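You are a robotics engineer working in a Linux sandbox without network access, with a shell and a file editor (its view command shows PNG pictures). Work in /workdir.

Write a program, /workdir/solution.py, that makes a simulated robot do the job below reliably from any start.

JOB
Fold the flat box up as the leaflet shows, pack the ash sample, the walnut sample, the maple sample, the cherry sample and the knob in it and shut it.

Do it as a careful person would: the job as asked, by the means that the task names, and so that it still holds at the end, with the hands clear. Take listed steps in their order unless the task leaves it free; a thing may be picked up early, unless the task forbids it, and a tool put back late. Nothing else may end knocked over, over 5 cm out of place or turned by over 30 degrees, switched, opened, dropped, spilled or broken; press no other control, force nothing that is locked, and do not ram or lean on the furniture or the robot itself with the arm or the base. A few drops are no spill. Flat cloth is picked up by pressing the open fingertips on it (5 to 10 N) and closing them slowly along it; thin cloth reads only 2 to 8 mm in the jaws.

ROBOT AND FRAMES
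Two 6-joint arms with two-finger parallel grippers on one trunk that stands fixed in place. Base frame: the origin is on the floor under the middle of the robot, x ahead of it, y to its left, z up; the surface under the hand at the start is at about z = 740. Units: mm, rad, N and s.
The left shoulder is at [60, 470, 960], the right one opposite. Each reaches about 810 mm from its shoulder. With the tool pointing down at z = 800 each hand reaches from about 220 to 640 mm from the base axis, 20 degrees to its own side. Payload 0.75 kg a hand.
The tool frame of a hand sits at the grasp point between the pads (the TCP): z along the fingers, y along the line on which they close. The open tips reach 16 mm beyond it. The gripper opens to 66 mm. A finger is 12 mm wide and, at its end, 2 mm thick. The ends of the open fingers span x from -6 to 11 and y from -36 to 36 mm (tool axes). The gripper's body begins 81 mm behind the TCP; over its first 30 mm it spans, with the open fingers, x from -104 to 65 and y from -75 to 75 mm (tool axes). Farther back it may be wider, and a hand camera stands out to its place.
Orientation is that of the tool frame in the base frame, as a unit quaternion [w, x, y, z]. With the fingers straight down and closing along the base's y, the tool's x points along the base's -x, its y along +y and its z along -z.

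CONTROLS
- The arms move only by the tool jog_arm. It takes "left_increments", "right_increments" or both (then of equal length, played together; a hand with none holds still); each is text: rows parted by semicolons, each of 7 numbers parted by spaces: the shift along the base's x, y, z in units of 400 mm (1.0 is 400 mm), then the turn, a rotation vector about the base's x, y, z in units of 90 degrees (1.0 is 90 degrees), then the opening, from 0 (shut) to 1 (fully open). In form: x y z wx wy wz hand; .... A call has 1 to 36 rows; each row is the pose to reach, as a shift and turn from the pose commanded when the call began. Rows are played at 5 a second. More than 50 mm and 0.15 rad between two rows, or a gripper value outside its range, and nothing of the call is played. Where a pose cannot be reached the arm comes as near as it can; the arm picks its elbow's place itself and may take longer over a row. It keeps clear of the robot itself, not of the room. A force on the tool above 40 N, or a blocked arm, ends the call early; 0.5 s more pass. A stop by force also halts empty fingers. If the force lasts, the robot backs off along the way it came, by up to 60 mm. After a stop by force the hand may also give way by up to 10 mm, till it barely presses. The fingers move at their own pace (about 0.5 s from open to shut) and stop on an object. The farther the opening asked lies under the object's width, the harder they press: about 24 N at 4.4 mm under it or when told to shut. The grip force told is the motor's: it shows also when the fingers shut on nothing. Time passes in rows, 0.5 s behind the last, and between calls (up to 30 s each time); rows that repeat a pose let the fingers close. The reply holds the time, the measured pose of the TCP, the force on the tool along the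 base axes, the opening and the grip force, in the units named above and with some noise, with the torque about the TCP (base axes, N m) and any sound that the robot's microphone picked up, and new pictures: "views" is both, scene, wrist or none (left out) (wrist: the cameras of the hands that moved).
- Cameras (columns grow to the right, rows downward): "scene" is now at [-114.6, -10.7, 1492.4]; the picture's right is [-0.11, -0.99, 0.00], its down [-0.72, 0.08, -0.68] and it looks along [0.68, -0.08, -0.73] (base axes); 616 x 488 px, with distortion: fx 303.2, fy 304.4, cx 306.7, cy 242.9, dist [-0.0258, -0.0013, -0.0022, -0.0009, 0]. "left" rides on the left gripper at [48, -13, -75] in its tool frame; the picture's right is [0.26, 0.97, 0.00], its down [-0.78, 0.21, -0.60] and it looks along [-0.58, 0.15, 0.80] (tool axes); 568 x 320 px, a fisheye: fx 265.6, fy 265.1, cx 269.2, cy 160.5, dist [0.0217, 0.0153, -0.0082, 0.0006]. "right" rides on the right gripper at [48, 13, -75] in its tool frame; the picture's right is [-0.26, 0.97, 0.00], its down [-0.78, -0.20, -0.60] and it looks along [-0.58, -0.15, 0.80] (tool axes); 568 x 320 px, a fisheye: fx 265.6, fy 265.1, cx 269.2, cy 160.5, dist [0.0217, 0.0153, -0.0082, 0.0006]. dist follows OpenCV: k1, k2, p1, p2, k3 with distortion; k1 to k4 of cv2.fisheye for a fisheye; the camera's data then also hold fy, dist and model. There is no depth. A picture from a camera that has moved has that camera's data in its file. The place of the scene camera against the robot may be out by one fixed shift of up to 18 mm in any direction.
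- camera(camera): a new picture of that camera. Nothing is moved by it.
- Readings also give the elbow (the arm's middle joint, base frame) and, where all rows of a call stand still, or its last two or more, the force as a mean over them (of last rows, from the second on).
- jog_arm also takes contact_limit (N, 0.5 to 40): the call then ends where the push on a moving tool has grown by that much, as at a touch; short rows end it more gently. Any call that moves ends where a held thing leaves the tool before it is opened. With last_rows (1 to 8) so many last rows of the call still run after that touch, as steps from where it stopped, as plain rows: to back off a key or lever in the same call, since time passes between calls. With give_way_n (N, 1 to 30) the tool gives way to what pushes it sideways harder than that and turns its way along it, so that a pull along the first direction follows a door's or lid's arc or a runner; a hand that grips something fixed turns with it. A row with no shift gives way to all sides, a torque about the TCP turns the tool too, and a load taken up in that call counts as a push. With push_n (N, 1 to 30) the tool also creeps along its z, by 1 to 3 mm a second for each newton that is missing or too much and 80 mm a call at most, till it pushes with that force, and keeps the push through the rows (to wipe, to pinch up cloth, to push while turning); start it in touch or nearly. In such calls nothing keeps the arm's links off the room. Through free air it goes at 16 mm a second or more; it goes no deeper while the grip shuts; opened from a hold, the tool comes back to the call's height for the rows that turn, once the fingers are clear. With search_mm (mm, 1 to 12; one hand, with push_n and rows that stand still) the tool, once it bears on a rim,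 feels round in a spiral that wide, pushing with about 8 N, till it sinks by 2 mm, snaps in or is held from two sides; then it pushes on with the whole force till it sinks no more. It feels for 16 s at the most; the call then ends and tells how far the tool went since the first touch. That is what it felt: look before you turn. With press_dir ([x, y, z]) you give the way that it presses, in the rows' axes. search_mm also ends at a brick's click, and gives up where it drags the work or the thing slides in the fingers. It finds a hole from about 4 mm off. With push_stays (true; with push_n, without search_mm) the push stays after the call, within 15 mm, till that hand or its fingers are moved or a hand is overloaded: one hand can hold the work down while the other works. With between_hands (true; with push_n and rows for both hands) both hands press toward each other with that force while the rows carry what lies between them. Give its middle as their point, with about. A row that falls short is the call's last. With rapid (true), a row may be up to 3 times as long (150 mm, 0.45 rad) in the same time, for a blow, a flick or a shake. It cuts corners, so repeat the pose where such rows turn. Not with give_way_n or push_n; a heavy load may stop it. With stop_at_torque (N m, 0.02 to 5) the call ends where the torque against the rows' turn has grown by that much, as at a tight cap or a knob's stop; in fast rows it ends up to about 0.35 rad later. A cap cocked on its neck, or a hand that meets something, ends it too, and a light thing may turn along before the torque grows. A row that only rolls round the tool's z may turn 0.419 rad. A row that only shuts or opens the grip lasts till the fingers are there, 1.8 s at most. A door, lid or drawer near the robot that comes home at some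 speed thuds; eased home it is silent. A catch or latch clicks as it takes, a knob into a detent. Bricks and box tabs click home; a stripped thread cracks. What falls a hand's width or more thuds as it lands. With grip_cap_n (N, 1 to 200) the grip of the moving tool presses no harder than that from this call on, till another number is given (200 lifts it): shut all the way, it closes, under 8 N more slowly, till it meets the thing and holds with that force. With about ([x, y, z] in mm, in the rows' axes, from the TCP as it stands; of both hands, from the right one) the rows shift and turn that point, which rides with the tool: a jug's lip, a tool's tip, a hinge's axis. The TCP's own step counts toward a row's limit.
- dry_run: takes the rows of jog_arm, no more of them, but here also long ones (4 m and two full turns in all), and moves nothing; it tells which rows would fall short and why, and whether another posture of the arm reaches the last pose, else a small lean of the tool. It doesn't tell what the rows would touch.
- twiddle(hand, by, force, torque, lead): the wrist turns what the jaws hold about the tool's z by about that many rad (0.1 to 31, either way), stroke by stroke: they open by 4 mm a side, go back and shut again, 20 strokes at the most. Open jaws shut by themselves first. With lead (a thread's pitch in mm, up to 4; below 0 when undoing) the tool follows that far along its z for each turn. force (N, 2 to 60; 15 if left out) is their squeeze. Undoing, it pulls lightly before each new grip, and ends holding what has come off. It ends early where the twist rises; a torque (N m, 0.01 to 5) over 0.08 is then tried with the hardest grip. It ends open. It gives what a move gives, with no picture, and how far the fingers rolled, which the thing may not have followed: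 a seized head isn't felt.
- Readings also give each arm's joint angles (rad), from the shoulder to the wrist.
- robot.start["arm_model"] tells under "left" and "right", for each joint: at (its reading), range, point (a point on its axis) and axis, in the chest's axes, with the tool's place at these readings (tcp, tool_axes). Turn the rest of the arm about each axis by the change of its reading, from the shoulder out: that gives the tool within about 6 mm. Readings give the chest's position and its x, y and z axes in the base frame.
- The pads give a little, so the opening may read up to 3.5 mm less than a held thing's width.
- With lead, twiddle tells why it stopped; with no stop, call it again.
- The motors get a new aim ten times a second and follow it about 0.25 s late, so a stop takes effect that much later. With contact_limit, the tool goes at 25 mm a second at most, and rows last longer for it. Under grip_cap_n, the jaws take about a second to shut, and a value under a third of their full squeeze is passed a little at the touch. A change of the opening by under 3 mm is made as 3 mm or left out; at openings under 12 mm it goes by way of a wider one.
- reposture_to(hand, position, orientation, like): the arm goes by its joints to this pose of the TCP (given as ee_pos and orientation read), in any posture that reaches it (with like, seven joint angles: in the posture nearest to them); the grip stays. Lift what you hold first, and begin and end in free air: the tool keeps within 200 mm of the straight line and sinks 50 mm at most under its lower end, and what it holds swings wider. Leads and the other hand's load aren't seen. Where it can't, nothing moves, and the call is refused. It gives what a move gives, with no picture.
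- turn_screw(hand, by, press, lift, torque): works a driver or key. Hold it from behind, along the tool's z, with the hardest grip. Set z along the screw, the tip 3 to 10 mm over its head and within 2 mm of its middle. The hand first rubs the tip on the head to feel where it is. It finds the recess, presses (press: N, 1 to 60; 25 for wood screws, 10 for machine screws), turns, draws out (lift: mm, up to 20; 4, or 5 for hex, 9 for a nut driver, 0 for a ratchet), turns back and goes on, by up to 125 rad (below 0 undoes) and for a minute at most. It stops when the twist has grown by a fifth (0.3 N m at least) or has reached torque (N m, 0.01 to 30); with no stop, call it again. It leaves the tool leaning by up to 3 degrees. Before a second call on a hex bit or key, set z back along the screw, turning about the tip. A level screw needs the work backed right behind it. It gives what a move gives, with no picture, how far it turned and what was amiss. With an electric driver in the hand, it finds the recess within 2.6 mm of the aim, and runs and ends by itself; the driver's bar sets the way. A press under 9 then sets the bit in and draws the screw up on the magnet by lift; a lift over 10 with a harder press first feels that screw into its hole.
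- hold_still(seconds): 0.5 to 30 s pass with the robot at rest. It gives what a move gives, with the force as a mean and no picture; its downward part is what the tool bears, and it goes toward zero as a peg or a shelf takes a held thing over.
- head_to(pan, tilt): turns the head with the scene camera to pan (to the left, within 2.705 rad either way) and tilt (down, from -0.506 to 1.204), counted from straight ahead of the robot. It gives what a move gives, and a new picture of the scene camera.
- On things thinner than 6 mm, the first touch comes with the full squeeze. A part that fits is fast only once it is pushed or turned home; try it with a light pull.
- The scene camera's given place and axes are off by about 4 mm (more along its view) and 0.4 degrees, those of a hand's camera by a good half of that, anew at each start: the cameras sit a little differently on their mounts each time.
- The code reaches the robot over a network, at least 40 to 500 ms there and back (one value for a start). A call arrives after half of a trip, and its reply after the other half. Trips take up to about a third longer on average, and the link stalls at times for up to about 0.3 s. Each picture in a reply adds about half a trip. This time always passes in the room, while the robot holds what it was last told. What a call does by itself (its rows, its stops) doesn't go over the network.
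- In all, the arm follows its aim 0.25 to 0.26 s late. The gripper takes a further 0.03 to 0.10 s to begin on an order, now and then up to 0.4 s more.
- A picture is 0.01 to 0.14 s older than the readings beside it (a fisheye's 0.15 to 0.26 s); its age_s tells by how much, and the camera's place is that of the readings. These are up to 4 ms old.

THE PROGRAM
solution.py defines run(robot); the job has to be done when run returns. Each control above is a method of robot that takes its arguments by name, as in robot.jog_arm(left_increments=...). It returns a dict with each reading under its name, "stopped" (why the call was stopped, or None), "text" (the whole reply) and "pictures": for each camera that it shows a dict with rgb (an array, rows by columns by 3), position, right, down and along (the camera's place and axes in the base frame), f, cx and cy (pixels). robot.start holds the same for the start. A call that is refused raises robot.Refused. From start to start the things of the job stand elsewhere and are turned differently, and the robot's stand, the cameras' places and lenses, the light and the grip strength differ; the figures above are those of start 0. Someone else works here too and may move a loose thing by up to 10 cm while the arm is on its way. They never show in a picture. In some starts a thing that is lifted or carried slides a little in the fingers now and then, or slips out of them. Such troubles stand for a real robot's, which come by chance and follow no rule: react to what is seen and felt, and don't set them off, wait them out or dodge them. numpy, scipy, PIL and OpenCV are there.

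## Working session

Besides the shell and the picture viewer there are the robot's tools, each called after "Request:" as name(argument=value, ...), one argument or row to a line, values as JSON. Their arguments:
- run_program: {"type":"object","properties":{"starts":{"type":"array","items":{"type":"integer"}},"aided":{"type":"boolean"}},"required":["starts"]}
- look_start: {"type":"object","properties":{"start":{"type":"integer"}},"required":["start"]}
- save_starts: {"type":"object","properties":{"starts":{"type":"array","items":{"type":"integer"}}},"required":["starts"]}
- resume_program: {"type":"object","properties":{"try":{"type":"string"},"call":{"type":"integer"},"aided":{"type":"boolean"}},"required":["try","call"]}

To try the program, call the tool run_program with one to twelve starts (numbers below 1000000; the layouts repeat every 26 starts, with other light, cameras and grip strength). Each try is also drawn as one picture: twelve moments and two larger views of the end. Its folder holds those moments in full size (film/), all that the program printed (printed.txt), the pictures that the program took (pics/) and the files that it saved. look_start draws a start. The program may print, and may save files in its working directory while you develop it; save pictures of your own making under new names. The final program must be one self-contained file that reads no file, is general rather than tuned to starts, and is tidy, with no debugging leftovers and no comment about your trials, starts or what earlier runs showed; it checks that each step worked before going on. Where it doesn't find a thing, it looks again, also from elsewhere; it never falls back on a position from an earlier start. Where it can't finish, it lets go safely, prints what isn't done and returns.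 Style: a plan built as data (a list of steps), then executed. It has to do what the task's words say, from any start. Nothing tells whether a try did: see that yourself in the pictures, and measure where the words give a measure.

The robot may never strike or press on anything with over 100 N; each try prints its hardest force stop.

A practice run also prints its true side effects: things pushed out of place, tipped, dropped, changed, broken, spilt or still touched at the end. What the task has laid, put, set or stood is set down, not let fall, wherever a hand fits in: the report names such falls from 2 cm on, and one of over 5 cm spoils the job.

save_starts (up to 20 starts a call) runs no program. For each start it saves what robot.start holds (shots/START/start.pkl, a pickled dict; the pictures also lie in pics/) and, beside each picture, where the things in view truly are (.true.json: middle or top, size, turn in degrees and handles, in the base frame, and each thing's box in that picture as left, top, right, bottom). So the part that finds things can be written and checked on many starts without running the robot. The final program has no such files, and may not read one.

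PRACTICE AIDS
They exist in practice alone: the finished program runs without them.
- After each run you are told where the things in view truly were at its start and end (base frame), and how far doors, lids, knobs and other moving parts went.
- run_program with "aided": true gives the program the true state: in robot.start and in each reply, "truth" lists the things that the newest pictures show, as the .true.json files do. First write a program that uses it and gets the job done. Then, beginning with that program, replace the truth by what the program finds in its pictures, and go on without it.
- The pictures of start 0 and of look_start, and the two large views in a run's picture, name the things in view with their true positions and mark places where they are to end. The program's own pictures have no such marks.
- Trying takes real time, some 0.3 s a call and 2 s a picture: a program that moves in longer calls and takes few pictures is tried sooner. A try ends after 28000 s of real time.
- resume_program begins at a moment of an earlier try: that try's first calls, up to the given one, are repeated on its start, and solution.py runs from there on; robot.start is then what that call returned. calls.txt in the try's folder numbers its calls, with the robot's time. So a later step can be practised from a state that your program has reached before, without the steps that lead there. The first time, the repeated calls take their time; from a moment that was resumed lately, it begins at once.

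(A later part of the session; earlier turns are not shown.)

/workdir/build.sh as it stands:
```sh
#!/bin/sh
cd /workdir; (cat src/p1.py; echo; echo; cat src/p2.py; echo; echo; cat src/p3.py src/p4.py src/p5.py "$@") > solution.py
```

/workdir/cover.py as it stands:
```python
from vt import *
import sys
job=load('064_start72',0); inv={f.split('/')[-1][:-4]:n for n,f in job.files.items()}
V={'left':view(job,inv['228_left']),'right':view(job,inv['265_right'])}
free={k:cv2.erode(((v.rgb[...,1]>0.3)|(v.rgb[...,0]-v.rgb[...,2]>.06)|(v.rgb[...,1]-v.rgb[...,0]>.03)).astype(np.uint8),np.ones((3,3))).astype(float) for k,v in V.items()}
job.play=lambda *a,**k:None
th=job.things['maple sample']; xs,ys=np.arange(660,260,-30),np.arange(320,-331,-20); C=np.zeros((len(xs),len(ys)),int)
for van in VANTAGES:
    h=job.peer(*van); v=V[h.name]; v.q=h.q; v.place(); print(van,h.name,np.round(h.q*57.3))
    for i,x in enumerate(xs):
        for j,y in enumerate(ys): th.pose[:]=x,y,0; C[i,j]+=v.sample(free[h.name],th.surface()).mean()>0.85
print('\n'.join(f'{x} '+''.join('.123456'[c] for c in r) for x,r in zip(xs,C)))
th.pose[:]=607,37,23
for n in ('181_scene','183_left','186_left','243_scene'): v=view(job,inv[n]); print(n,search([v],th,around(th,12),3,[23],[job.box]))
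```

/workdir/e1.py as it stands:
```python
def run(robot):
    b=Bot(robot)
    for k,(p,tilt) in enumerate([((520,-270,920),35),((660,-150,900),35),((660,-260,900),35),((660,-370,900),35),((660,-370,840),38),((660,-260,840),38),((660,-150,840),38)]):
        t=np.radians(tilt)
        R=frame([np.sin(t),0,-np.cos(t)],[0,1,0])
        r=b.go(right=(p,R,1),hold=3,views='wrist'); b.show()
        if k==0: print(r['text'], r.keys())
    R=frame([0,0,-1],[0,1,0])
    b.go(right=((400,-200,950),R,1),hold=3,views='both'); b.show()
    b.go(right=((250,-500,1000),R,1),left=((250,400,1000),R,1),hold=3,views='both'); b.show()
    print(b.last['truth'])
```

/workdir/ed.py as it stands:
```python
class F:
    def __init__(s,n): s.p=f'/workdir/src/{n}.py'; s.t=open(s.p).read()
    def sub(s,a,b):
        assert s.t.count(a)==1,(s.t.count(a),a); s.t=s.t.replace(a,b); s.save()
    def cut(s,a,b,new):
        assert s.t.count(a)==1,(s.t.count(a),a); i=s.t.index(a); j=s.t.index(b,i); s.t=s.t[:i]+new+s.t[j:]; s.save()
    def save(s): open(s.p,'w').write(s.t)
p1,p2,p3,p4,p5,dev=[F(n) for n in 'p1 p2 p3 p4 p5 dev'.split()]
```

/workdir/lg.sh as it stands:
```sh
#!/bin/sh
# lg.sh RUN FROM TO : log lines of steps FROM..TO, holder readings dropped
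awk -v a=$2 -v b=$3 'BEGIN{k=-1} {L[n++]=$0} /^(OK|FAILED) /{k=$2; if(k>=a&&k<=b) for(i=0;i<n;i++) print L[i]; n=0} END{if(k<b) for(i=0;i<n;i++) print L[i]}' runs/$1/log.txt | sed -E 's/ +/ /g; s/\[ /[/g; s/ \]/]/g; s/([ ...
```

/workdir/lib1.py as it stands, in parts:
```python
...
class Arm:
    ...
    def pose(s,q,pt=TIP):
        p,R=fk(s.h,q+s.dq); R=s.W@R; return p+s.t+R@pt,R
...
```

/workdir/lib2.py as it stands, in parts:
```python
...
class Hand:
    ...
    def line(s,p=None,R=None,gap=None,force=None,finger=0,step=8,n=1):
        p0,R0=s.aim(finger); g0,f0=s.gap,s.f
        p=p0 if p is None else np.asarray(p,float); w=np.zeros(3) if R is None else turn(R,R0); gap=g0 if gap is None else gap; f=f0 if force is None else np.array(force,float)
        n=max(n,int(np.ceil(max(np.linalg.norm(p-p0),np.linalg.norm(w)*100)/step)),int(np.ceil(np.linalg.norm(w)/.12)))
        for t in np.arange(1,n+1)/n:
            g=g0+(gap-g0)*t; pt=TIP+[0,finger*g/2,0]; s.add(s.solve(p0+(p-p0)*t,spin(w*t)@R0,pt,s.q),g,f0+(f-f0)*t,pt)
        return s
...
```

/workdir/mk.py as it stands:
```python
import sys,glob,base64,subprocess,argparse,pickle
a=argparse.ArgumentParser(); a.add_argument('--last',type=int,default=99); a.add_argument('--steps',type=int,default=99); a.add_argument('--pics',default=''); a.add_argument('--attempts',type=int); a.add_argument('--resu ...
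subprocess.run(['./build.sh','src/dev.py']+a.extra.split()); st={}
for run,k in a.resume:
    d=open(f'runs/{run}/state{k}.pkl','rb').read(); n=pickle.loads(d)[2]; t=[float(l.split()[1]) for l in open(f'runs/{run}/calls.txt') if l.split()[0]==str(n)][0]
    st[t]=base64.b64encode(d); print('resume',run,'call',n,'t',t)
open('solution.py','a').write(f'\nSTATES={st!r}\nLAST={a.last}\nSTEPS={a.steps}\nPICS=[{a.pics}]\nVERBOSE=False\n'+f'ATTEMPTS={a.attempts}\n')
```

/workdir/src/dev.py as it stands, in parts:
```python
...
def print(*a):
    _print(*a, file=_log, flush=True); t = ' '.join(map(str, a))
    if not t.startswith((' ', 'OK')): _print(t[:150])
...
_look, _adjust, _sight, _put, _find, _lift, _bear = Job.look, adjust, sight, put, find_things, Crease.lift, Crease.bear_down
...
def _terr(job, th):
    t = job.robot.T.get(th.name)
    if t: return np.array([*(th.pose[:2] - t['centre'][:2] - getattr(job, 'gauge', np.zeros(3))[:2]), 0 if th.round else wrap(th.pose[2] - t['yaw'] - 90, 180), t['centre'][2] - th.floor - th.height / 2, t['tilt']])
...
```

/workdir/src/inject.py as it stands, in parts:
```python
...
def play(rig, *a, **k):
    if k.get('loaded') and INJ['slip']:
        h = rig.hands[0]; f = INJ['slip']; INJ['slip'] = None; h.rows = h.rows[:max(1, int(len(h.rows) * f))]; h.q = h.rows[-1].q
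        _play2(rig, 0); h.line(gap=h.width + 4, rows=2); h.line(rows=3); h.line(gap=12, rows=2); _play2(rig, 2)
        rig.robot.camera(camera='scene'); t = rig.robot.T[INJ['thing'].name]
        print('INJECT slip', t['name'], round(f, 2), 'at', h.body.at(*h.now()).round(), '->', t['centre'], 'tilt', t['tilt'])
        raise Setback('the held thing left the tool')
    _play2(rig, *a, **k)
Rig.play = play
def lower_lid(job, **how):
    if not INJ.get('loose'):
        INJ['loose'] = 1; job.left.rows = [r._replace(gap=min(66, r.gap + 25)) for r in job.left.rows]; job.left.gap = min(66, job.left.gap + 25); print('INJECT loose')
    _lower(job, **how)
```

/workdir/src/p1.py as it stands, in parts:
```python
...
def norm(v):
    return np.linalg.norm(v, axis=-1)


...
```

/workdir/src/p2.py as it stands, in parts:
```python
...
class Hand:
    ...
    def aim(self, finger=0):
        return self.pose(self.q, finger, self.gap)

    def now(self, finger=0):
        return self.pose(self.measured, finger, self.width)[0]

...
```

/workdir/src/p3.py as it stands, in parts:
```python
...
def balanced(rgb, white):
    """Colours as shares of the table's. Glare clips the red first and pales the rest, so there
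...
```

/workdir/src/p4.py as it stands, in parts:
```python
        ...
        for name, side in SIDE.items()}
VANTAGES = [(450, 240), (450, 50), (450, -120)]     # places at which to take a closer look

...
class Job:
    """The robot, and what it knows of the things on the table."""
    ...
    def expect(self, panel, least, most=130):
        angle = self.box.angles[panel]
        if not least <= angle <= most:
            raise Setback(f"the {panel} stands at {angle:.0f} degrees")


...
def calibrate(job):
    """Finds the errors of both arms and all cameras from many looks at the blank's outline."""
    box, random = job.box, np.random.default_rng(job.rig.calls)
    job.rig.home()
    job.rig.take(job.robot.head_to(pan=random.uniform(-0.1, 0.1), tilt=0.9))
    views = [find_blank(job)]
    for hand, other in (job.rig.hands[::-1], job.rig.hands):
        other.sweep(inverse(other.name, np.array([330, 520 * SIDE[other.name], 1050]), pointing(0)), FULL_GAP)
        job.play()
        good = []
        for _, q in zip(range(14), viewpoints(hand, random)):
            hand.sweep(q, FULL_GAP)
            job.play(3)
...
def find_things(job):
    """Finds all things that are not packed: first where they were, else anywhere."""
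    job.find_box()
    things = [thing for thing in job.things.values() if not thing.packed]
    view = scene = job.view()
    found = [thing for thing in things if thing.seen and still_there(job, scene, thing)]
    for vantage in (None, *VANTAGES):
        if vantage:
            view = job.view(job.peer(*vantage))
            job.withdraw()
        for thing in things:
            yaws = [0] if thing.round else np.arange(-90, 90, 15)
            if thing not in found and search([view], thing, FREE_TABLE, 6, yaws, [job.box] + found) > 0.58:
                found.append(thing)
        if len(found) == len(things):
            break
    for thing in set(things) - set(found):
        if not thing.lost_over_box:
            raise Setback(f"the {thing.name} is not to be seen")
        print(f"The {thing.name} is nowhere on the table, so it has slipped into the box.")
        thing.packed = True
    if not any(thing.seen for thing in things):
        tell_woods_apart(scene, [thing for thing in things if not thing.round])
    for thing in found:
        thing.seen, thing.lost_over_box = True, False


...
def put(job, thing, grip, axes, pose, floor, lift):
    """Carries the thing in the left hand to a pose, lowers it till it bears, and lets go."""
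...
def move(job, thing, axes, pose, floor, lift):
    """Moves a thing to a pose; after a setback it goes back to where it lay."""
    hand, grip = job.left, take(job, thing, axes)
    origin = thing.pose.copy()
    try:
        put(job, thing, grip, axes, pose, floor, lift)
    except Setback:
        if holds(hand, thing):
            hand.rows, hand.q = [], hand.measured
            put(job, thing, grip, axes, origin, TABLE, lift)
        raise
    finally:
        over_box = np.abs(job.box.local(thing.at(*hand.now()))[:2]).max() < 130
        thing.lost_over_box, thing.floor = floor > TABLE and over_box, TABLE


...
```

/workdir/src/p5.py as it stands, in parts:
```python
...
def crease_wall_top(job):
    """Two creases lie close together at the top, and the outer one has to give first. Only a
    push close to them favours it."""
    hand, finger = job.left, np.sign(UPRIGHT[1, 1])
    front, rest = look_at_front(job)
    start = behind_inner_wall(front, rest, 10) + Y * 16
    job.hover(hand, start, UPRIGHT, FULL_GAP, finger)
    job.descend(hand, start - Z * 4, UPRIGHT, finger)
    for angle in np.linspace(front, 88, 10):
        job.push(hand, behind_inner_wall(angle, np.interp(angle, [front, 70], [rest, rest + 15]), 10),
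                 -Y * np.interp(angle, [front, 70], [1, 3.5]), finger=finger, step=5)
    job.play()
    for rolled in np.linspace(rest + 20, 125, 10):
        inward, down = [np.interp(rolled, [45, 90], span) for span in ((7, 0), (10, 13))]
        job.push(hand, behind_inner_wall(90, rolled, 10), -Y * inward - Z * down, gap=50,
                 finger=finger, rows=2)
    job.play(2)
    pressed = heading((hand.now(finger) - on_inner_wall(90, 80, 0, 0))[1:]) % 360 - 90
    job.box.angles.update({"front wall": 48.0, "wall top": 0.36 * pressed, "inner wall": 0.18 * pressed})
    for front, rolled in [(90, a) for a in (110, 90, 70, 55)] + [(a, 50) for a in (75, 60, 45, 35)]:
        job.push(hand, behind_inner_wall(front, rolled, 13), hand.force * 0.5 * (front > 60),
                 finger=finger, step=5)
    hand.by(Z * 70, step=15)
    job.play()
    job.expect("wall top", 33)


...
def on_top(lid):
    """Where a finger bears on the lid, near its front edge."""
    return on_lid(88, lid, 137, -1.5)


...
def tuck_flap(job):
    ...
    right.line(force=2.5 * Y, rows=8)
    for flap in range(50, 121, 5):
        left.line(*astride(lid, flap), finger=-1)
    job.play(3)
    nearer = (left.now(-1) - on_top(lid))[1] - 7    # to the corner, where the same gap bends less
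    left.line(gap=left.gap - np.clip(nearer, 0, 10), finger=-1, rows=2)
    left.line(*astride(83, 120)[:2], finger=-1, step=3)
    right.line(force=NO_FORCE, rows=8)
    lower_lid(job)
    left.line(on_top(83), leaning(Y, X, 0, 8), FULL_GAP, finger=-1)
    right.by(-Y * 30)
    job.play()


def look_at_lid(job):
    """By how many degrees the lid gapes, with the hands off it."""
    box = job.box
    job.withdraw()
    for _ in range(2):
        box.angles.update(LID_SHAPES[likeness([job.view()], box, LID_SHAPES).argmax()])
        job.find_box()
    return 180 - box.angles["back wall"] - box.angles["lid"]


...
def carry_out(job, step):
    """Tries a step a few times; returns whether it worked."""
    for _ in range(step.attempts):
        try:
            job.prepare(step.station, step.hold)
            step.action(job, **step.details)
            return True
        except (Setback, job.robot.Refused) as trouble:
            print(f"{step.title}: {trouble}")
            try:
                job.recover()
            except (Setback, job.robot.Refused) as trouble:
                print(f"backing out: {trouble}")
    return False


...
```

```bash
cd /workdir && python3 - <<'EOF'
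from ed import *
p4.sub("VANTAGES = [(450, 240), (450, 50), (450, -120)] ","VANTAGES = [(350, 270), (430, 70), (350, -200)] ")
p4.sub("tilt=0.9))","tilt=0.7))")
EOF
./build.sh; python3 cover.py | head -17; for r in 104 111 84 89 73 74 75; do echo "== $r" $(grep -E "^OK [2-8] " runs/064_start$r/log.txt | grep -oE " (ns|fs)=[0-9]+"); W=170 ./lg.sh 064_start$r 9 9 | sed -E 's/ r\[[^]]*\] d\[[^]]*\] g[-0-9]+//' | grep -E "wt=|stands" | grep -v OK; done
```

```text
(350, 270) left [ 35.  -7. 114.  -0.  78.  -0.]
(430, 70) left [47. 30. 62.  0. 92. -0.]
(350, -200) right [ 43.   1. 105.  -0.  79.  -0.]
660 333222222222333333333333333331111
630 333322222223333333333333333221111
600 333332222223333333333333322221111
570 222333222223333333333332222221111
540 22222322223333333333222222222211.
510 222222212333333333222222222211...
480 222222222223333322222222211111...
450 1222222222222222222221111111111..
420 111111122222111111111111111111111
390 111111122211111.....1111111111111
360 11111111.111111........2222111111
330 111112......1111........111111112
300 111111........11111.....111111...
270 111111.........111111..11111.....
== 104 ns=88 ns=85 fs=91 fs=89 fs=92 ns=86 fs=90
 377 l[-2.2 52 67.7] d[-2.2 1.5 -1.2] g66 nfe=91 fw=91 wt=10 iw=27 ffe=90 
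 378 l[-2.8 49.8 42.4] d[-2.8 -0.2 -5.9] g49 fw=88 wt=96 iw=43 
 379 l[4.1 121.3 116.6] d[4.1 5.2 -5.4] g50 ns=89 fw=49 wt=50 iw=22 ffe=87 
== 111 ns=90 ns=85 fs=90 ns=86 fs=88
 346 l[-0.2 53.7 69.3] d[-0.2 2.8 0.2] g66 nfe=97 fw=91 wt=12 iw=28 ffe=99 
 347 l[0.5 49.8 59] d[0.5 -0.3 10.6] g51 nfe=101 wt=64 iw=37 ffe=102 
 348 l[2.3 120 121] d[2.3 3.9 -0.9] g50 fw=52 wt=33 iw=21 ffe=85 [407.2 39.6 0.4]
crease the top of the front wall: the wall top stands at 29 degrees
 370 l[-1.7 42.9 67.7] d[-1.7 -3.6 2.7] g65 nfe=92 fw=91 wt=45 iw=24 ffe=92 
 371 l[-2.7 49.6 41] d[-2.7 -0.5 -7.4] g49 nfe=90 fw=88 wt=96 iw=53 ffe=90 fs=90 
 372 l[1.6 119.7 120.4] d[1.6 3.6 -1.6] g50 fw=45 wt=48 iw=26 ns=90 ffe=87 
== 84 ns=89 ns=86 fs=90 ns=86 fs=88
 355 l[-1 51.1 68.1] d[-1 1 -0.4] g66 ns=85 nfe=91 fw=91 wt=15 iw=27 ffe=90 
 356 l[-1.2 49 43.4] d[-1.2 -1 -5] g49 ns=89 fw=88 wt=88 iw=51 
 357 l[3.2 120.5 120] d[3.2 4.4 -1.9] g50 fw=48 wt=47 iw=25 ffe=86 
== 89 ns=89 ns=85 fs=92
 369 l[-1 50.5 69.6] d[-1 -0.2 0.7] g66 iw=10 wt=33 ffe=90 fw=90 nfe=90 fs=90 
 370 l[-0.7 47.1 46.5] d[-0.7 -2.9 -1.9] g50 iw=32 wt=99 
 371 l[2.7 118.7 122.3] d[2.7 2.6 0.4] g50 iw=14 wt=54 ffe=87 fw=49 
== 73 ns=89 ns=86 fs=91 fs=89 fs=92 ns=87 fs=89
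 376 l[-0 51.2 68.6] d[-0 1 -0] g66 iw=27 nfe=90 wt=14 fw=90 ffe=90 fs=88 
 377 l[0.4 49.9 45.7] d[0.4 -0.2 -2.7] g50 iw=45 wt=89 fw=88 
 378 l[3.5 119.5 119.5] d[3.5 3.4 -2.5] g50 iw=23 ns=89 wt=47 fw=50 ffe=86 
== 74 ns=87 ns=82 fs=90 fs=88
 340 l[-0.7 53.1 70] d[-0.7 1.7 0.6] g66 nfe=91 fw=91 wt=14 iw=20 ffe=90 fs=88 
 341 l[-0 49.1 46.1] d[-0 -1 -2.3] g50 wt=98 iw=37 fs=90 
 342 l[2.4 120.5 120.8] d[2.4 4.4 -1.2] g50 fw=50 wt=52 iw=17 ffe=87 
== 75 ns=87 fs=90 ns=86 fs=87
 420 l[-0.3 51.7 69.4] d[-0.3 0.9 0.4] g66 nfe=91 iw=22 wt=14 fw=90 fs=86 ffe=90 
 421 l[-0.2 50.3 44.7] d[-0.2 0.2 -3.7] g49 iw=37 wt=97 fw=88 fs=90 
 422 l[4.5 121.2 120.4] d[4.5 5.1 -1.5] g50 ns=88 iw=18 wt=50 fw=50 ffe=87 
```

```bash
cd /workdir && W=170 ./lg.sh 064_start111 7 9 | sed -E 's/ r\[[^]]*\] d\[[^]]*\] g[-0-9]+//' | grep -E "=|stands" | cut -c1-120
```

```text
 307 l[-87.2 105.6 29.8] d[1.8 1.3 0.3] g62 nfe=36 
 308 l[-75 88.4 29.4] d[1.9 3.1 -0.4] g65 nfe=71 ns=91 
 309 l[-79.1 57.8 29.4] d[1.9 2.3 -0.2] g35 nfe=135 
 310 l[-84.5 51.8 29.2] d[2.2 0.4 -0.3] g20 nfe=157 
 311 l[-75.5 89.7 88.2] d[0.8 2.9 -1.6] g65 nfe=83 
OK 7 fold the near front ear call 313 t 574.4 cpu 1 nfe=83
 323 l[-0.7 165.1 12.4] d[-0.7 0.8 -3.7] g66 fw=3 
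 324 l[-0.9 163.8 20] d[-0.9 1.9 -4.1] g66 wt=6 iw=5 
 325 l[-0.6 160.6 29] d[-0.6 2.4 -2.6] g66 fw=1 wt=13 iw=13 
 326 l[-0.9 154.8 37.7] d[-0.9 1.3 -0.8] g66 wt=16 iw=23 
 327 l[-1.3 143.2 48.8] d[-1.3 -4.4 4.3] g66 iw=42 
 328 l[1.5 177.7 7.8] d[1.5 -3.5 1.6] g65 wt=2 iw=17 
 lift328 squeeze 7.5 rest 13 hinge [0 145.2 2.9] wt=2 iw=17
 330 l[-2.3 157.7 15.1] d[-2.3 -4.1 -0.1] g66 wt=4 iw=24 
 331 l[-5.5 138.9 27.7] d[-5.5 -18.5 4.2] g66 wt=15 iw=42 
 332 l[-7.3 134.2 32.1] d[-7.3 -17.3 1.3] g66 fw=6 
 333 l[-7.8 130.8 36.8] d[-7.8 -13.6 -0.3] g66 fw=10 
 334 l[-6.6 111.5 65.9] d[-6.6 -8.6 -2.6] g66 fw=36 wt=11 iw=33 ns=88 
 335 l[-4.4 82.3 89.1] d[-4.4 -6.1 -0.3] g51 nfe=87 fw=65 iw=30 ns=86 ffe=88 
 336 l[-3.8 48.4 87.9] d[-3.8 -4 -0.4] g31 nfe=90 fw=90 iw=35 fs=88 
 337 l[-0.7 149.3 131.7] d[-0.7 -2.8 -1] g30 fw=45 wt=4 iw=21 ffe=85 
OK 8 raise the front wall call 339 t 621.5 cpu 2 nfe=90 fw=45 wt=4 iw=21 ns=86 fs=88
 344 l[-2.2 129.6 59.4] d[-2.2 -3.3 0.3] g66 nfe=83 
 346 l[-0.2 53.7 69.3] d[-0.2 2.8 0.2] g66 nfe=97 fw=91 wt=12 iw=28 ffe=99 
 347 l[0.5 49.8 59] d[0.5 -0.3 10.6] g51 nfe=101 wt=64 iw=37 ffe=102 
 348 l[2.3 120 121] d[2.3 3.9 -0.9] g50 fw=52 wt=33 iw=21 ffe=85 [407.2 39.6 0.4]
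crease the top of the front wall: the wall top stands at 29 degrees
 349 l[6 126.8 219.4] d[3.4 4.4 -1.6] g64 nfe=85 
 350 fs=86 [404.3 37.9 0.7]
 370 l[-1.7 42.9 67.7] d[-1.7 -3.6 2.7] g65 nfe=92 fw=91 wt=45 iw=24 ffe=92 
 371 l[-2.7 49.6 41] d[-2.7 -0.5 -7.4] g49 nfe=90 fw=88 wt=96 iw=53 ffe=90 fs=90 
 372 l[1.6 119.7 120.4] d[1.6 3.6 -1.6] g50 fw=45 wt=48 iw=26 ns=90 ffe=87 
OK 9 crease the top of the front wall call 372 t 698.2 cpu 3 wt=48 iw=26 ns=90 ffe=87
```

```bash
cd /workdir && for r in 111 75; do W=150 ./lg.sh 064_start$r 22 22 | sed -E 's/ r\[[^]]*\] d\[[^]]*\] g[-0-9]+//' | awk '/INJECT/{f=1} f' | grep -E "=|l\[|shut"; done;  W=150 ./lg.sh 064_start104 21 21 | head -24
```

```text
 692 l[4.2 59.3 70.5] d[4.2 4.9 4.1] g56 bw=88 lid=82 flap=102 
 693 l[0.1 72.5 80.8] d[0.1 -2 0.6] g65 lid=84 flap=92 
 694 l[0.1 74.1 69] d[0.1 -2.3 8.5] g63 lid=89 flap=90 
 695 l[0.2 74.4 68.9] d[0.2 -2 8.4] g64 
 696 l[0.1 75.6 69.7] d[0.1 -0.7 -6.8] g66 
 697 l[-94.3 208.4 158.7] d[0.2 0.5 -4.4] g66 
OK 22 shut the lid call 702 t 1289.1 cpu 2 bw=87 lid=89 flap=90
 741 l[4.8 59.1 69.1] d[4.8 3.4 3.6] g59 bw=88 lid=80 flap=96 
 742 l[1.6 66.5 86.6] d[1.6 -8 6.3] g65 flap=89 
 743 l[2.3 66.2 85.6] d[2.3 -10.1 25.1] g64 iw=87 wt=92 
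shut the lid: the flap does not go in
 744 l[1.2 66.5 163.4] d[0.2 5.5 -21.9] g66 
 746 l[-87.6 208.2 146.3] d[-0.5 3.7 -11.5] g66 
 750 l[-86.3 204 159.2] d[0.8 -0.5 1.4] g66 
 759 l[-1.9 72.7 119.5] d[-1.9 -0.6 -1.7] g66 
 762 l[-1.5 70.9 79.4] d[-1.5 -2.4 3.3] g66 
 766 l[3.4 66.3 64.9] d[3.4 11.1 -6.7] g34 lid=85 flap=105 
 768 l[9.3 63.5 69] d[9.3 9.5 2.3] g30 flap=110 
 769 l[5 72.8 83.8] d[5 -1.6 3.6] g66 lid=82 flap=92 
 770 l[4.8 74.5 64.4] d[4.8 -1.9 3.9] g66 lid=90 flap=89 
 771 l[1.7 77.2 60.3] d[1.7 0.9 -0.2] g66 lid=91 
 772 l[2 76.5 77] d[2 0.1 0.4] g66 
 773 l[-84.9 196.3 164.3] d[1.4 -2.9 6.5] g66 
OK 22 shut the lid call 778 t 1401.2 cpu 3 iw=87 wt=92 bw=87 lid=91 flap=88
 677 l[-90.7 213.6 163.4] d[0.7 0.3 4.6] g66 
 look678 [419.6 122.7 -1] err[0.3 1 0] fit[254]/[1] nbe 95/85
 680 l[-23.4 1.8 78.8] d[1.6 1.8 -3.2] g52 
 682 l[-2.7 1.4 46.9] d[-2.7 1.4 -1.1] g52 
 683 l[-0.9 0.8 34.5] d[-0.9 0.8 0.5] g52 
 684 l[-1.1 -0.4 11.8] d[-1.1 -0.4 -3.2] g52 
 685 l[-1.3 -1.2 7.4] d[-1.3 -1.2 -4.6] g32 
 686 l[-4.8 -4.3 71.1] d[-3.5 -4.3 -1.3] g32 
 687 l[2.7 -9.2 70.5] d[3.9 -9.2 21] g32 bw=31 
 put687 knob w32.1 err[-5.4 8.4 0 65 3]
 688 l[-10.5 2.3 61.1] d[-9.3 2.3 -17.3] g32 [441 235.8 -3.8]
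 689 l[-0.9 2.7 52.4] d[0.4 2.7 3] g32 
 690 l[6 2 50.8] d[7.3 2 19.4] g32 wt=94 iw=86 
 put690 knob w32.1 err[-8.2 1.8 0 47 2]
pack the knob: something is in the way of the knob
 691 l[46.4 183.7 129.2] d[-3.4 -0.7 -21.6] g46 [441 237.2 -3.1]
 692 r[-82.3 -452.1 261.7] d[-2.1 -0.3 -0.5] g66 
 693 l[-94.4 211.8 147.5] d[-3.2 -1.6 -11.4] g66 
 694 r[-82.7 -451.8 158.9] d[-1.2 2 -0.8] g66 
 697 l[-92 210.4 158.6] d[-0.8 -3 -0.2] g66 
 698 r[-79.9 -452.7 161.2] d[1.6 1.2 1.5] g66 
 look699 [443 243.3 -3.5] err[0 1.9 -0.4] fit[235]/[1] wt 88/94 iw 92/85 nbe 95/85
 700 l[1.5 93.6 94.7] d[1.5 5.6 -0.3] g40 
 look702 l [442.8 243.2 -3.4] err[-0.2 1.7 -0.3] fit[230 30]/[0 0] wt 88/94 iw 92/85 nbe 95/85
```

```bash
cd /workdir && for r in runs/06[0124]_*; do grep -q "^OK 22" $r/log.txt && grep -B12 "^OK 22" $r/log.txt | grep -E "^ +[0-9]+ l\[" | sed -E 's/.*l\[[^]]* ([-0-9.]+) *\] d\[[^]]* ([-0-9.]+) *\].*/\1:\2/' | tail -4 | head -2 | tr '\n' ' ' && echo -n '| '; done; echo; python3 - <<'EOF'
from ed import *
p5.sub('job.expect("wall top", 33)','job.expect("wall top", 42)')
p4.sub('''    origin = thing.pose.copy()
    try:''','''    origin, sag = thing.pose.copy(), hand.sag.copy()
    try:''')
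p4.sub("hand.rows, hand.q = [], hand.measured\n            put(","hand.rows, hand.q, hand.sag = [], hand.measured, sag\n            put(")
p4.sub("thing.seen, thing.lost_over_box = True, False","thing.seen = True")
p4.sub('print(f"The {thing.name} is nowhere on the table, so it has slipped into the box.")','print(f"The {thing.name} slipped over the box and is not on the table: counted as packed.")')
p5.sub('''        except (Setback, job.robot.Refused) as trouble:
            print(f"{step.title}: {trouble}")''','''        except Exception as trouble:    # whatever it is, the hands have to let go
            print(f"{step.title}: {trouble}")''')
EOF
```

```text
59.3:-1.3 57.6:-2.9 | 60.7:0.1 56.9:-3.6 | 58.7:-1.8 58.7:-1.9 | 57.3:-3.3 57.:-3.5 | 60.:-0.6 60.:-0.6 | 60.6:0. 60.5:-0.1 | 60.3:-0.2 59.4:-1.1 | 60.3:-0.3 60.2:-0.4 | 60.2:-0.4 59.3:-1.3 | 59.2:-1.4 59.:-1.6 | 59.8:-0.7 59.5:-1. | 59.9:-0.6 58.:-2.5 | 57.3:-3.2 57.2:-3.4 | 59.3:-1.2 59.3:-1.2 | 58.8:-1.7 58.6:-1.9 | 60.1:-0.4 57.9:-2.6 | 58.7:-1.8 58.5:-2. | 59.5:-1. 58.7:-1.8 | 57.3:-3.3 57.3:-3.3 | 59.3:-1.2 59.3:-1.2 | 58.1:-2.4 58.2:-2.4 | 59.7:-0.8 57.5:-3. | 58.:-2.5 57.8:-2.7 | 58.2:-2.3 56.9:-3.6 | 58.3:-2.2 58.3:-2.2 | 69.:8.5 68.9:8.4 | 58.4:-2.1 57.7:-2.9 | 64.4:3.9 60.3:-0.2 | 63.7:3.2 60.8:0.2 | 
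```

```bash
cd /workdir && python3 - <<'EOF'
from ed import *
p5.sub('''def lower_lid(job, **how):
    job.play(2, **how)
    if job.left.now(-1)[2] > job.left.aim(-1)[0][2] + 9:''','''def lower_lid(job, margin, **how):
    job.play(2, **how)
    if job.left.now(-1)[2] > job.left.aim(-1)[0][2] + margin:''')
p5.sub("    lower_lid(job)\n","    lower_lid(job, 9)\n")
p5.sub('''    for _ in range(2):
        left.line(on_top(91.3), force=-3 * Z, finger=-1, step=3)
        lower_lid(job, settle=True)''','''    for margin in (9, 4):
        left.line(on_top(91.3), force=-3 * Z, finger=-1, step=3)
        lower_lid(job, margin, settle=True)''')
dev.sub('''def run(robot):''','''_recover = Job.recover
def recover(job):
    import sys
    if sys.exc_info()[0] not in (None, Setback): print(' ' + traceback.format_exc()); print('CRASH', traceback.format_exc()[-120:])
    _recover(job)
Job.recover = recover
def find_things(job):
    try: _find(job)
    finally:
        for th in job.things.values():
            e = _terr(job, th)
            if e is not None and not th.packed and (norm(e[:2]) > 10 or abs(e[2]) > 16): print(f'   found{job.robot.n} {th.name} {th.pose} err{e}')
def run(robot):''')
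EOF
sed -i 's/def lower_lid(job, \*\*how)/def lower_lid(job, m, **how)/; s/_lower(job, \*\*how)/_lower(job, m, **how)/' src/inject.py
./build.sh && python3 mock.py fold 0 0 0 2>&1 | grep -ciE "setback|error"; python3 mk.py
```

```text
2
```

Request:
run_program(
  starts=[72,1042,1006,1004,1055,1000,1001,1002,1003,1005,1007,1008],
  aided=true,
)

```text
start 72: the program ran to its end; ended at 1375 s after 752 calls; force stops 0; side effects: none; picture: runs/068_start72/film.png
truly, at the start (base frame, mm): flat box middle [396.0, -220.0, 741.0], turned 143.0 degrees; ash sample middle [339.0, 47.0, 749.0], turned -113.0 degrees; flat box inside top [395.0, -221.0, 743.0], turned 143.0 degrees; walnut sample middle [509.0, 77.0, 749.0], turned -88.0 degrees; maple sample middle [607.0, 37.0, 749.0], turned -67.0 degrees; cherry sample middle [418.0, 181.0, 749.0], turned -59.0 degrees; knob middle [570.0, 158.0, 754.0], turned -72.0 degrees; flat box right side middle [303.0, -148.0, 741.0], turned to 0.0 degrees (shut 90.0, open 0.0); flat box right front ear middle [375.0, -55.0, 741.0], turned to -0.0 degrees (shut 90.0, open 0.0); flat box front wall middle [467.0, -126.0, 741.0], turned to -0.0 degrees (shut 90.0, open 0.0); flat box right back ear middle [232.0, -241.0, 741.0], turned to 0.0 degrees (shut 90.0, open 0.0); flat box wall top middle [485.0, -104.0, 741.0], turned to -0.0 degrees (shut 90.0, open 0.0); flat box inner wall middle [502.0, -81.0, 741.0], turned to -0.0 degrees (shut 90.0, open 0.0); flat box back wall middle [325.0, -313.0, 741.0], turned to -0.0 degrees (shut 90.0, open 0.0); flat box left side middle [489.0, -291.0, 741.0], turned to 0.0 degrees (shut 90.0, open 0.0); flat box left front ear middle [560.0, -197.0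, 741.0], turned to -0.0 degrees (shut 90.0, open 0.0)
truly, at the end (base frame, mm): flat box middle [416.0, 124.0, 741.0], turned 179.0 degrees; flat box wall top middle [418.0, 213.0, 793.0], turned to 88.4 degrees (shut 90.0, open 0.0); flat box lid flap middle [418.0, 204.0, 771.0], turned to 87.1 degrees (shut 90.0, open 0.0); flat box inner wall middle [418.0, 209.0, 768.0], turned to 90.8 degrees (shut 90.0, open 0.0); flat box right lid wing middle [328.0, 122.0, 772.0], turned to 87.9 degrees (shut 90.0, open 0.0); flat box right side middle [324.0, 126.0, 767.0], turned to 89.3 degrees (shut 90.0, open 0.0); flat box lid middle [416.0, 117.0, 792.0], turned to 92.5 degrees (shut 90.0, open 0.0); flat box left side middle [508.0, 122.0, 767.0], turned to 89.7 degrees (shut 90.0, open 0.0); flat box right back ear middle [351.0, 37.0, 767.0], turned to 89.4 degrees (shut 90.0, open 0.0); flat box back wall middle [415.0, 31.0, 767.0], turned to 87.5 degrees (shut 90.0, open 0.0); leaflet middle [721.0, -346.0, 873.0], turned -96.0 degrees
truly, parts that move: flat box right side turns from 90 (shut) to 0 (open) degrees: 0 at the start, 0 to 156.5 on the way, 89.3 at the end; flat box right front ear turns from 90 (shut) to 0 (open) degrees: -0 at the start, -62.7 to 158.5 on the way, 89.6 at the end; flat box front wall turns from 90 (shut) to 0 (open) degrees: -0 at the start, -0 to 90.5 on the way, 89.5 at the end; flat box right back ear turns from 90 (shut) to 0 (open) degrees: 0 at the start, -62.7 to 169.8 on the way, 89.4 at the end; flat box wall top turns from 90 (shut) to 0 (open) degrees: -0 at the start, -0 to 97 on the way, 88.4 at the end; flat box inner wall turns from 90 (shut) to 0 (open) degrees: -0 at the start, -0 to 109.5 on the way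, 90.8 at the end; flat box back wall turns from 90 (shut) to 0 (open) degrees: -0 at the start, -0.1 to 90.5 on the way, 87.5 at the end; flat box left side turns from 90 (shut) to 0 (open) degrees: 0 at the start, 0 to 160.3 on the way, 89.7 at the end
calibrate the arms: the right hand's camera does not find the blank

start 1042: the program ran to its end; ended at 1494 s after 693 calls; force stops 0; side effects: none; picture: runs/068_start1042/film.png
truly, at the start (base frame, mm): flat box middle [428.0, -236.0, 741.0], turned -174.0 degrees; ash sample middle [310.0, 25.0, 749.0], turned -95.0 degrees; flat box inside top [428.0, -238.0, 743.0], turned -174.0 degrees; walnut sample middle [407.0, 33.0, 749.0], turned -83.0 degrees; maple sample middle [550.0, 11.0, 749.0], turned -78.0 degrees; cherry sample middle [403.0, 141.0, 749.0], turned -96.0 degrees; knob middle [543.0, 102.0, 754.0], turned -83.0 degrees; flat box right side middle [311.0, -249.0, 741.0], turned to 0.0 degrees (shut 90.0, open 0.0); flat box front wall middle [415.0, -120.0, 741.0], turned to -0.0 degrees (shut 90.0, open 0.0); flat box right front ear middle [299.0, -132.0, 741.0], turned to -0.0 degrees (shut 90.0, open 0.0); flat box wall top middle [412.0, -91.0, 741.0], turned to -0.0 degrees (shut 90.0, open 0.0); flat box back wall middle [440.0, -353.0, 741.0], turned to -0.0 degrees (shut 90.0, open 0.0); flat box right back ear middle [324.0, -365.0, 741.0], turned to 0.0 degrees (shut 90.0, open 0.0); flat box left side middle [544.0, -224.0, 741.0], turned to 0.0 degrees (shut 90.0, open 0.0); flat box inner wall middle [410.0, -63.0, 741.0], turned to -0.0 degrees (shut 90.0, open 0.0); flat box left front ear middle [532.0, -107.0, 741.0], turned to -0.0 degrees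 (shut 90.0, open 0.0)
truly, at the end (base frame, mm): flat box middle [418.0, 121.0, 741.0], turned -179.0 degrees; flat box inside top [418.0, 120.0, 743.0], turned -179.0 degrees; flat box wall top middle [415.0, 210.0, 793.0], turned to 89.1 degrees (shut 90.0, open 0.0); flat box front wall middle [415.0, 213.0, 767.0], turned to 89.4 degrees (shut 90.0, open 0.0); flat box lid flap middle [415.0, 202.0, 771.0], turned to 87.2 degrees (shut 90.0, open 0.0); flat box inner wall middle [415.0, 206.0, 768.0], turned to 90.1 degrees (shut 90.0, open 0.0); flat box right lid wing middle [332.0, 115.0, 773.0], turned to 95.1 degrees (shut 90.0, open 0.0); flat box right side middle [326.0, 119.0, 767.0], turned to 90.0 degrees (shut 90.0, open 0.0); flat box lid middle [418.0, 114.0, 792.0], turned to 92.5 degrees (shut 90.0, open 0.0); flat box left side middle [509.0, 124.0, 767.0], turned to 89.3 degrees (shut 90.0, open 0.0); flat box right back ear middle [357.0, 31.0, 767.0], turned to 89.5 degrees (shut 90.0, open 0.0); flat box back wall middle [420.0, 29.0, 767.0], turned to 87.6 degrees (shut 90.0, open 0.0)
truly, parts that move: flat box right side turns from 90 (shut) to 0 (open) degrees: 0 at the start, 0 to 158.7 on the way, 90 at the end; flat box front wall turns from 90 (shut) to 0 (open) degrees: -0 at the start, -0 to 90.5 on the way, 89.4 at the end; flat box right front ear turns from 90 (shut) to 0 (open) degrees: -0 at the start, -70.7 to 158.3 on the way, 89.6 at the end; flat box wall top turns from 90 (shut) to 0 (open) degrees: -0 at the start, -0 to 98 on the way, 89.1 at the end; flat box back wall turns from 90 (shut) to 0 (open) degrees: -0 at the start, -0.2 to 90.5 on the way, 87.6 at the end; flat box right back ear turns from 90 (shut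) to 0 (open) degrees: 0 at the start, -70.7 to 172 on the way, 89.5 at the end; flat box left side turns from 90 (shut) to 0 (open) degrees: 0 at the start, 0 to 160.5 on the way, 89.3 at the end; flat box inner wall turns from 90 (shut) to 0 (open) degrees: -0 at the start, -0 to 109.4 on the way, 90.1 at the end

start 1006: the program ran to its end; ended at 1269 s after 722 calls; force stops 0; side effects: none; picture: runs/068_start1006/film.png
truly, at the start (base frame, mm): flat box middle [453.0, -186.0, 741.0], turned 146.0 degrees; ash sample middle [361.0, 76.0, 749.0], turned -79.0 degrees; flat box inside top [453.0, -188.0, 743.0], turned 146.0 degrees; walnut sample middle [504.0, 67.0, 749.0], turned -102.0 degrees; maple sample middle [622.0, 73.0, 749.0], turned -79.0 degrees; cherry sample middle [453.0, 178.0, 749.0], turned -112.0 degrees; knob middle [600.0, 180.0, 754.0], turned -113.0 degrees; flat box right front ear middle [423.0, -23.0, 741.0], turned to -0.0 degrees (shut 90.0, open 0.0); flat box right side middle [357.0, -120.0, 741.0], turned to 0.0 degrees (shut 90.0, open 0.0); flat box right back ear middle [291.0, -217.0, 741.0], turned to 0.0 degrees (shut 90.0, open 0.0); flat box inner wall middle [552.0, -42.0, 741.0], turned to -0.0 degrees (shut 90.0, open 0.0); flat box back wall middle [388.0, -283.0, 741.0], turned to -0.0 degrees (shut 90.0, open 0.0); flat box wall top middle [536.0, -66.0, 741.0], turned to -0.0 degrees (shut 90.0, open 0.0); flat box front wall middle [519.0, -89.0, 741.0], turned to -0.0 degrees (shut 90.0, open 0.0); flat box right lid wing middle [234.0, -319.0, 741.0], turned to 0.0 degrees (shut 90.0, open 0.0); flat box left side middle [550.0, -252.0, 741.0], turned to 0.0 degrees (shut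 90.0, open 0.0)
truly, at the end (base frame, mm): flat box middle [416.0, 134.0, 741.0], turned -179.0 degrees; flat box wall top middle [414.0, 223.0, 793.0], turned to 88.2 degrees (shut 90.0, open 0.0); flat box lid flap middle [415.0, 214.0, 771.0], turned to 87.6 degrees (shut 90.0, open 0.0); flat box inner wall middle [415.0, 219.0, 768.0], turned to 91.0 degrees (shut 90.0, open 0.0); flat box right lid wing middle [328.0, 129.0, 773.0], turned to 87.8 degrees (shut 90.0, open 0.0); flat box right side middle [324.0, 133.0, 767.0], turned to 89.2 degrees (shut 90.0, open 0.0); flat box lid middle [416.0, 127.0, 793.0], turned to 92.2 degrees (shut 90.0, open 0.0); flat box left side middle [508.0, 136.0, 767.0], turned to 89.2 degrees (shut 90.0, open 0.0); flat box right back ear middle [354.0, 45.0, 767.0], turned to 89.8 degrees (shut 90.0, open 0.0); flat box back wall middle [418.0, 42.0, 767.0], turned to 87.8 degrees (shut 90.0, open 0.0)
truly, parts that move: flat box right front ear turns from 90 (shut) to 0 (open) degrees: -0 at the start, -69.9 to 159 on the way, 89.6 at the end; flat box right side turns from 90 (shut) to 0 (open) degrees: 0 at the start, 0 to 158.5 on the way, 89.2 at the end; flat box right back ear turns from 90 (shut) to 0 (open) degrees: 0 at the start, -69.9 to 172 on the way, 89.8 at the end; flat box inner wall turns from 90 (shut) to 0 (open) degrees: -0 at the start, -0 to 109.4 on the way, 91 at the end; flat box back wall turns from 90 (shut) to 0 (open) degrees: -0 at the start, -0.3 to 90.5 on the way, 87.8 at the end; flat box wall top turns from 90 (shut) to 0 (open) degrees: -0 at the start, -0 to 98 on the way, 88.2 at the end; flat box front wall turns from 90 (shut) to 0 (open) degrees: -0 at the start, -0 to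 90.6 on the way, 89.5 at the end; flat box right lid wing turns from 90 (shut) to 0 (open) degrees: 0 at the start, 0 to 168.2 on the way, 87.8 at the end

start 1004: the program ran to its end; ended at 1289 s after 672 calls; force stops 0; side effects: none; picture: runs/068_start1004/film.png
truly, at the start (base frame, mm): flat box middle [390.0, -216.0, 741.0], turned 168.0 degrees; ash sample middle [326.0, 105.0, 749.0], turned -74.0 degrees; flat box inside top [390.0, -218.0, 743.0], turned 168.0 degrees; walnut sample middle [449.0, 56.0, 749.0], turned -105.0 degrees; maple sample middle [565.0, 71.0, 749.0], turned -78.0 degrees; cherry sample middle [420.0, 154.0, 749.0], turned -79.0 degrees; knob middle [573.0, 163.0, 754.0], turned -77.0 degrees; flat box front wall middle [414.0, -101.0, 741.0], turned to -0.0 degrees (shut 90.0, open 0.0); flat box right side middle [275.0, -192.0, 741.0], turned to 0.0 degrees (shut 90.0, open 0.0); flat box wall top middle [419.0, -73.0, 741.0], turned to -0.0 degrees (shut 90.0, open 0.0); flat box right front ear middle [299.0, -77.0, 741.0], turned to -0.0 degrees (shut 90.0, open 0.0); flat box inner wall middle [425.0, -45.0, 741.0], turned to -0.0 degrees (shut 90.0, open 0.0); flat box left side middle [505.0, -240.0, 741.0], turned to 0.0 degrees (shut 90.0, open 0.0); flat box left front ear middle [528.0, -125.0, 741.0], turned to -0.0 degrees (shut 90.0, open 0.0); flat box back wall middle [366.0, -331.0, 741.0], turned to -0.0 degrees (shut 90.0, open 0.0); flat box right back ear middle [252.0, -307.0, 741.0], turned to 0.0 degrees (shut 90.0, open 0.0)
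truly, at the end (base frame, mm): flat box middle [423.0, 123.0, 741.0], turned 179.0 degrees; flat box inside top [423.0, 121.0, 743.0], turned 179.0 degrees; flat box wall top middle [425.0, 212.0, 793.0], turned to 88.8 degrees (shut 90.0, open 0.0); flat box front wall middle [425.0, 215.0, 767.0], turned to 89.4 degrees (shut 90.0, open 0.0); flat box inner wall middle [425.0, 208.0, 768.0], turned to 90.4 degrees (shut 90.0, open 0.0); flat box lid flap middle [425.0, 203.0, 769.0], turned to 86.6 degrees (shut 90.0, open 0.0); flat box right side middle [332.0, 125.0, 767.0], turned to 89.8 degrees (shut 90.0, open 0.0); flat box right lid wing middle [336.0, 121.0, 771.0], turned to 88.8 degrees (shut 90.0, open 0.0); flat box lid middle [423.0, 116.0, 791.0], turned to 93.2 degrees (shut 90.0, open 0.0); flat box left side middle [515.0, 121.0, 767.0], turned to 89.4 degrees (shut 90.0, open 0.0); flat box right back ear middle [358.0, 36.0, 767.0], turned to 89.5 degrees (shut 90.0, open 0.0); flat box back wall middle [421.0, 30.0, 767.0], turned to 87.6 degrees (shut 90.0, open 0.0); leaflet middle [742.0, -239.0, 873.0], turned -97.0 degrees
truly, parts that move: flat box front wall turns from 90 (shut) to 0 (open) degrees: -0 at the start, -0 to 90.7 on the way, 89.4 at the end; flat box right side turns from 90 (shut) to 0 (open) degrees: 0 at the start, 0 to 157.8 on the way, 89.8 at the end; flat box wall top turns from 90 (shut) to 0 (open) degrees: -0 at the start, -0 to 98.9 on the way, 88.8 at the end; flat box right front ear turns from 90 (shut) to 0 (open) degrees: -0 at the start, -67.5 to 156.8 on the way, 89.6 at the end; flat box inner wall turns from 90 (shut) to 0 (open) degrees: -0 at the start, -0 to 109.3 on the way, 90.4 at the end;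 flat box left side turns from 90 (shut) to 0 (open) degrees: 0 at the start, 0 to 160.3 on the way, 89.4 at the end; flat box left front ear turns from 90 (shut) to 0 (open) degrees: -0 at the start, -75.9 to 159.3 on the way, 89.6 at the end; flat box back wall turns from 90 (shut) to 0 (open) degrees: -0 at the start, -0.2 to 90.5 on the way, 87.6 at the end

start 1055: the program ran to its end; ended at 1206 s after 693 calls; force stops 0; side effects: none; picture: runs/068_start1055/film.png
truly, at the start (base frame, mm): flat box middle [449.0, -235.0, 741.0], turned -163.0 degrees; ash sample middle [305.0, 69.0, 749.0], turned -88.0 degrees; flat box inside top [450.0, -237.0, 743.0], turned -163.0 degrees; walnut sample middle [470.0, 56.0, 749.0], turned -101.0 degrees; maple sample middle [572.0, -7.0, 749.0], turned -88.0 degrees; cherry sample middle [440.0, 163.0, 749.0], turned -62.0 degrees; knob middle [541.0, 160.0, 754.0], turned -76.0 degrees; flat box right front ear middle [302.0, -158.0, 741.0], turned to -0.0 degrees (shut 90.0, open 0.0); flat box front wall middle [414.0, -123.0, 741.0], turned to -0.0 degrees (shut 90.0, open 0.0); flat box right side middle [337.0, -271.0, 741.0], turned to 0.0 degrees (shut 90.0, open 0.0); flat box wall top middle [405.0, -96.0, 741.0], turned to -0.0 degrees (shut 90.0, open 0.0); flat box inner wall middle [397.0, -69.0, 741.0], turned to -0.0 degrees (shut 90.0, open 0.0); flat box left front ear middle [525.0, -88.0, 741.0], turned to -0.0 degrees (shut 90.0, open 0.0); flat box right back ear middle [373.0, -382.0, 741.0], turned to 0.0 degrees (shut 90.0, open 0.0); flat box left side middle [561.0, -200.0, 741.0], turned to 0.0 degrees (shut 90.0, open 0.0); flat box back wall middle [484.0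, -347.0, 741.0], turned to -0.0 degrees (shut 90.0, open 0.0)
truly, at the end (base frame, mm): flat box middle [423.0, 130.0, 741.0], turned -179.0 degrees; flat box inside top [423.0, 128.0, 743.0], turned -179.0 degrees; flat box wall top middle [421.0, 218.0, 793.0], turned to 89.5 degrees (shut 90.0, open 0.0); flat box inner wall middle [421.0, 214.0, 767.0], turned to 89.7 degrees (shut 90.0, open 0.0); flat box lid flap middle [421.0, 210.0, 771.0], turned to 87.0 degrees (shut 90.0, open 0.0); flat box right side middle [331.0, 127.0, 767.0], turned to 89.3 degrees (shut 90.0, open 0.0); flat box right lid wing middle [337.0, 124.0, 772.0], turned to 91.8 degrees (shut 90.0, open 0.0); flat box lid middle [423.0, 123.0, 792.0], turned to 92.7 degrees (shut 90.0, open 0.0); flat box left side middle [515.0, 132.0, 767.0], turned to 90.0 degrees (shut 90.0, open 0.0); flat box right back ear middle [362.0, 40.0, 767.0], turned to 89.5 degrees (shut 90.0, open 0.0); flat box back wall middle [425.0, 37.0, 767.0], turned to 87.6 degrees (shut 90.0, open 0.0)
truly, parts that move: flat box right front ear turns from 90 (shut) to 0 (open) degrees: -0 at the start, -68.1 to 156.1 on the way, 89.6 at the end; flat box front wall turns from 90 (shut) to 0 (open) degrees: -0 at the start, -0 to 90.6 on the way, 89.4 at the end; flat box right side turns from 90 (shut) to 0 (open) degrees: 0 at the start, 0 to 158.1 on the way, 89.3 at the end; flat box wall top turns from 90 (shut) to 0 (open) degrees: -0 at the start, -0 to 98.5 on the way, 89.5 at the end; flat box inner wall turns from 90 (shut) to 0 (open) degrees: -0 at the start, -0 to 109.4 on the way, 89.7 at the end; flat box left front ear turns from 90 (shut) to 0 (open) degrees: -0 at the start, -75.1 to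 158.9 on the way, 89.6 at the end; flat box right back ear turns from 90 (shut) to 0 (open) degrees: 0 at the start, -68.1 to 172 on the way, 89.5 at the end; flat box left side turns from 90 (shut) to 0 (open) degrees: 0 at the start, 0 to 160.1 on the way, 90 at the end

start 1000: the program ran to its end; ended at 1267 s after 683 calls; force stops 0; side effects: none; picture: runs/068_start1000/film.png
truly, at the start (base frame, mm): flat box middle [429.0, -241.0, 741.0], turned -172.0 degrees; ash sample middle [332.0, 71.0, 749.0], turned -96.0 degrees; flat box inside top [430.0, -243.0, 743.0], turned -172.0 degrees; walnut sample middle [492.0, 65.0, 749.0], turned -83.0 degrees; maple sample middle [575.0, -30.0, 749.0], turned -90.0 degrees; cherry sample middle [443.0, 161.0, 749.0], turned -76.0 degrees; knob middle [601.0, 134.0, 754.0], turned -80.0 degrees; flat box right front ear middle [297.0, -141.0, 741.0], turned to -0.0 degrees (shut 90.0, open 0.0); flat box right side middle [313.0, -258.0, 741.0], turned to 0.0 degrees (shut 90.0, open 0.0); flat box front wall middle [413.0, -125.0, 741.0], turned to -0.0 degrees (shut 90.0, open 0.0); flat box wall top middle [409.0, -96.0, 741.0], turned to -0.0 degrees (shut 90.0, open 0.0); flat box inner wall middle [405.0, -68.0, 741.0], turned to -0.0 degrees (shut 90.0, open 0.0); flat box right back ear middle [330.0, -373.0, 741.0], turned to 0.0 degrees (shut 90.0, open 0.0); flat box left front ear middle [529.0, -108.0, 741.0], turned to -0.0 degrees (shut 90.0, open 0.0); flat box back wall middle [446.0, -357.0, 741.0], turned to -0.0 degrees (shut 90.0, open 0.0); flat box left side middle [545.0, -225.0, 741.0], turned to 0.0 degrees (shut 90.0, open 0.0)
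truly, at the end (base frame, mm): flat box middle [411.0, 123.0, 741.0], turned -180.0 degrees; flat box wall top middle [411.0, 212.0, 793.0], turned to 89.2 degrees (shut 90.0, open 0.0); flat box front wall middle [411.0, 215.0, 767.0], turned to 89.4 degrees (shut 90.0, open 0.0); flat box lid flap middle [411.0, 204.0, 771.0], turned to 87.1 degrees (shut 90.0, open 0.0); flat box inner wall middle [411.0, 208.0, 767.0], turned to 90.0 degrees (shut 90.0, open 0.0); flat box right lid wing middle [324.0, 119.0, 772.0], turned to 89.3 degrees (shut 90.0, open 0.0); flat box right side middle [319.0, 123.0, 767.0], turned to 89.3 degrees (shut 90.0, open 0.0); flat box lid middle [411.0, 116.0, 792.0], turned to 92.6 degrees (shut 90.0, open 0.0); flat box left side middle [503.0, 124.0, 767.0], turned to 89.3 degrees (shut 90.0, open 0.0); flat box right back ear middle [348.0, 35.0, 767.0], turned to 89.5 degrees (shut 90.0, open 0.0); flat box back wall middle [412.0, 31.0, 767.0], turned to 87.5 degrees (shut 90.0, open 0.0)
truly, parts that move: flat box right front ear turns from 90 (shut) to 0 (open) degrees: -0 at the start, -70.3 to 156.5 on the way, 89.6 at the end; flat box right side turns from 90 (shut) to 0 (open) degrees: 0 at the start, 0 to 158.6 on the way, 89.3 at the end; flat box front wall turns from 90 (shut) to 0 (open) degrees: -0 at the start, -0 to 90.6 on the way, 89.4 at the end; flat box wall top turns from 90 (shut) to 0 (open) degrees: -0 at the start, -0 to 97.8 on the way, 89.2 at the end; flat box inner wall turns from 90 (shut) to 0 (open) degrees: -0 at the start, -0 to 109.4 on the way, 90 at the end; flat box right back ear turns from 90 (shut) to 0 (open) degrees: 0 at the start, -70.3 to 171.3 on the way, 89.5 at the end; flat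 box left front ear turns from 90 (shut) to 0 (open) degrees: -0 at the start, -75.1 to 161.4 on the way, 89.6 at the end; flat box back wall turns from 90 (shut) to 0 (open) degrees: -0 at the start, -0.1 to 90.5 on the way, 87.5 at the end

start 1001: the program ran to its end; ended at 1358 s after 706 calls; force stops 0; side effects: none; picture: runs/068_start1001/film.png
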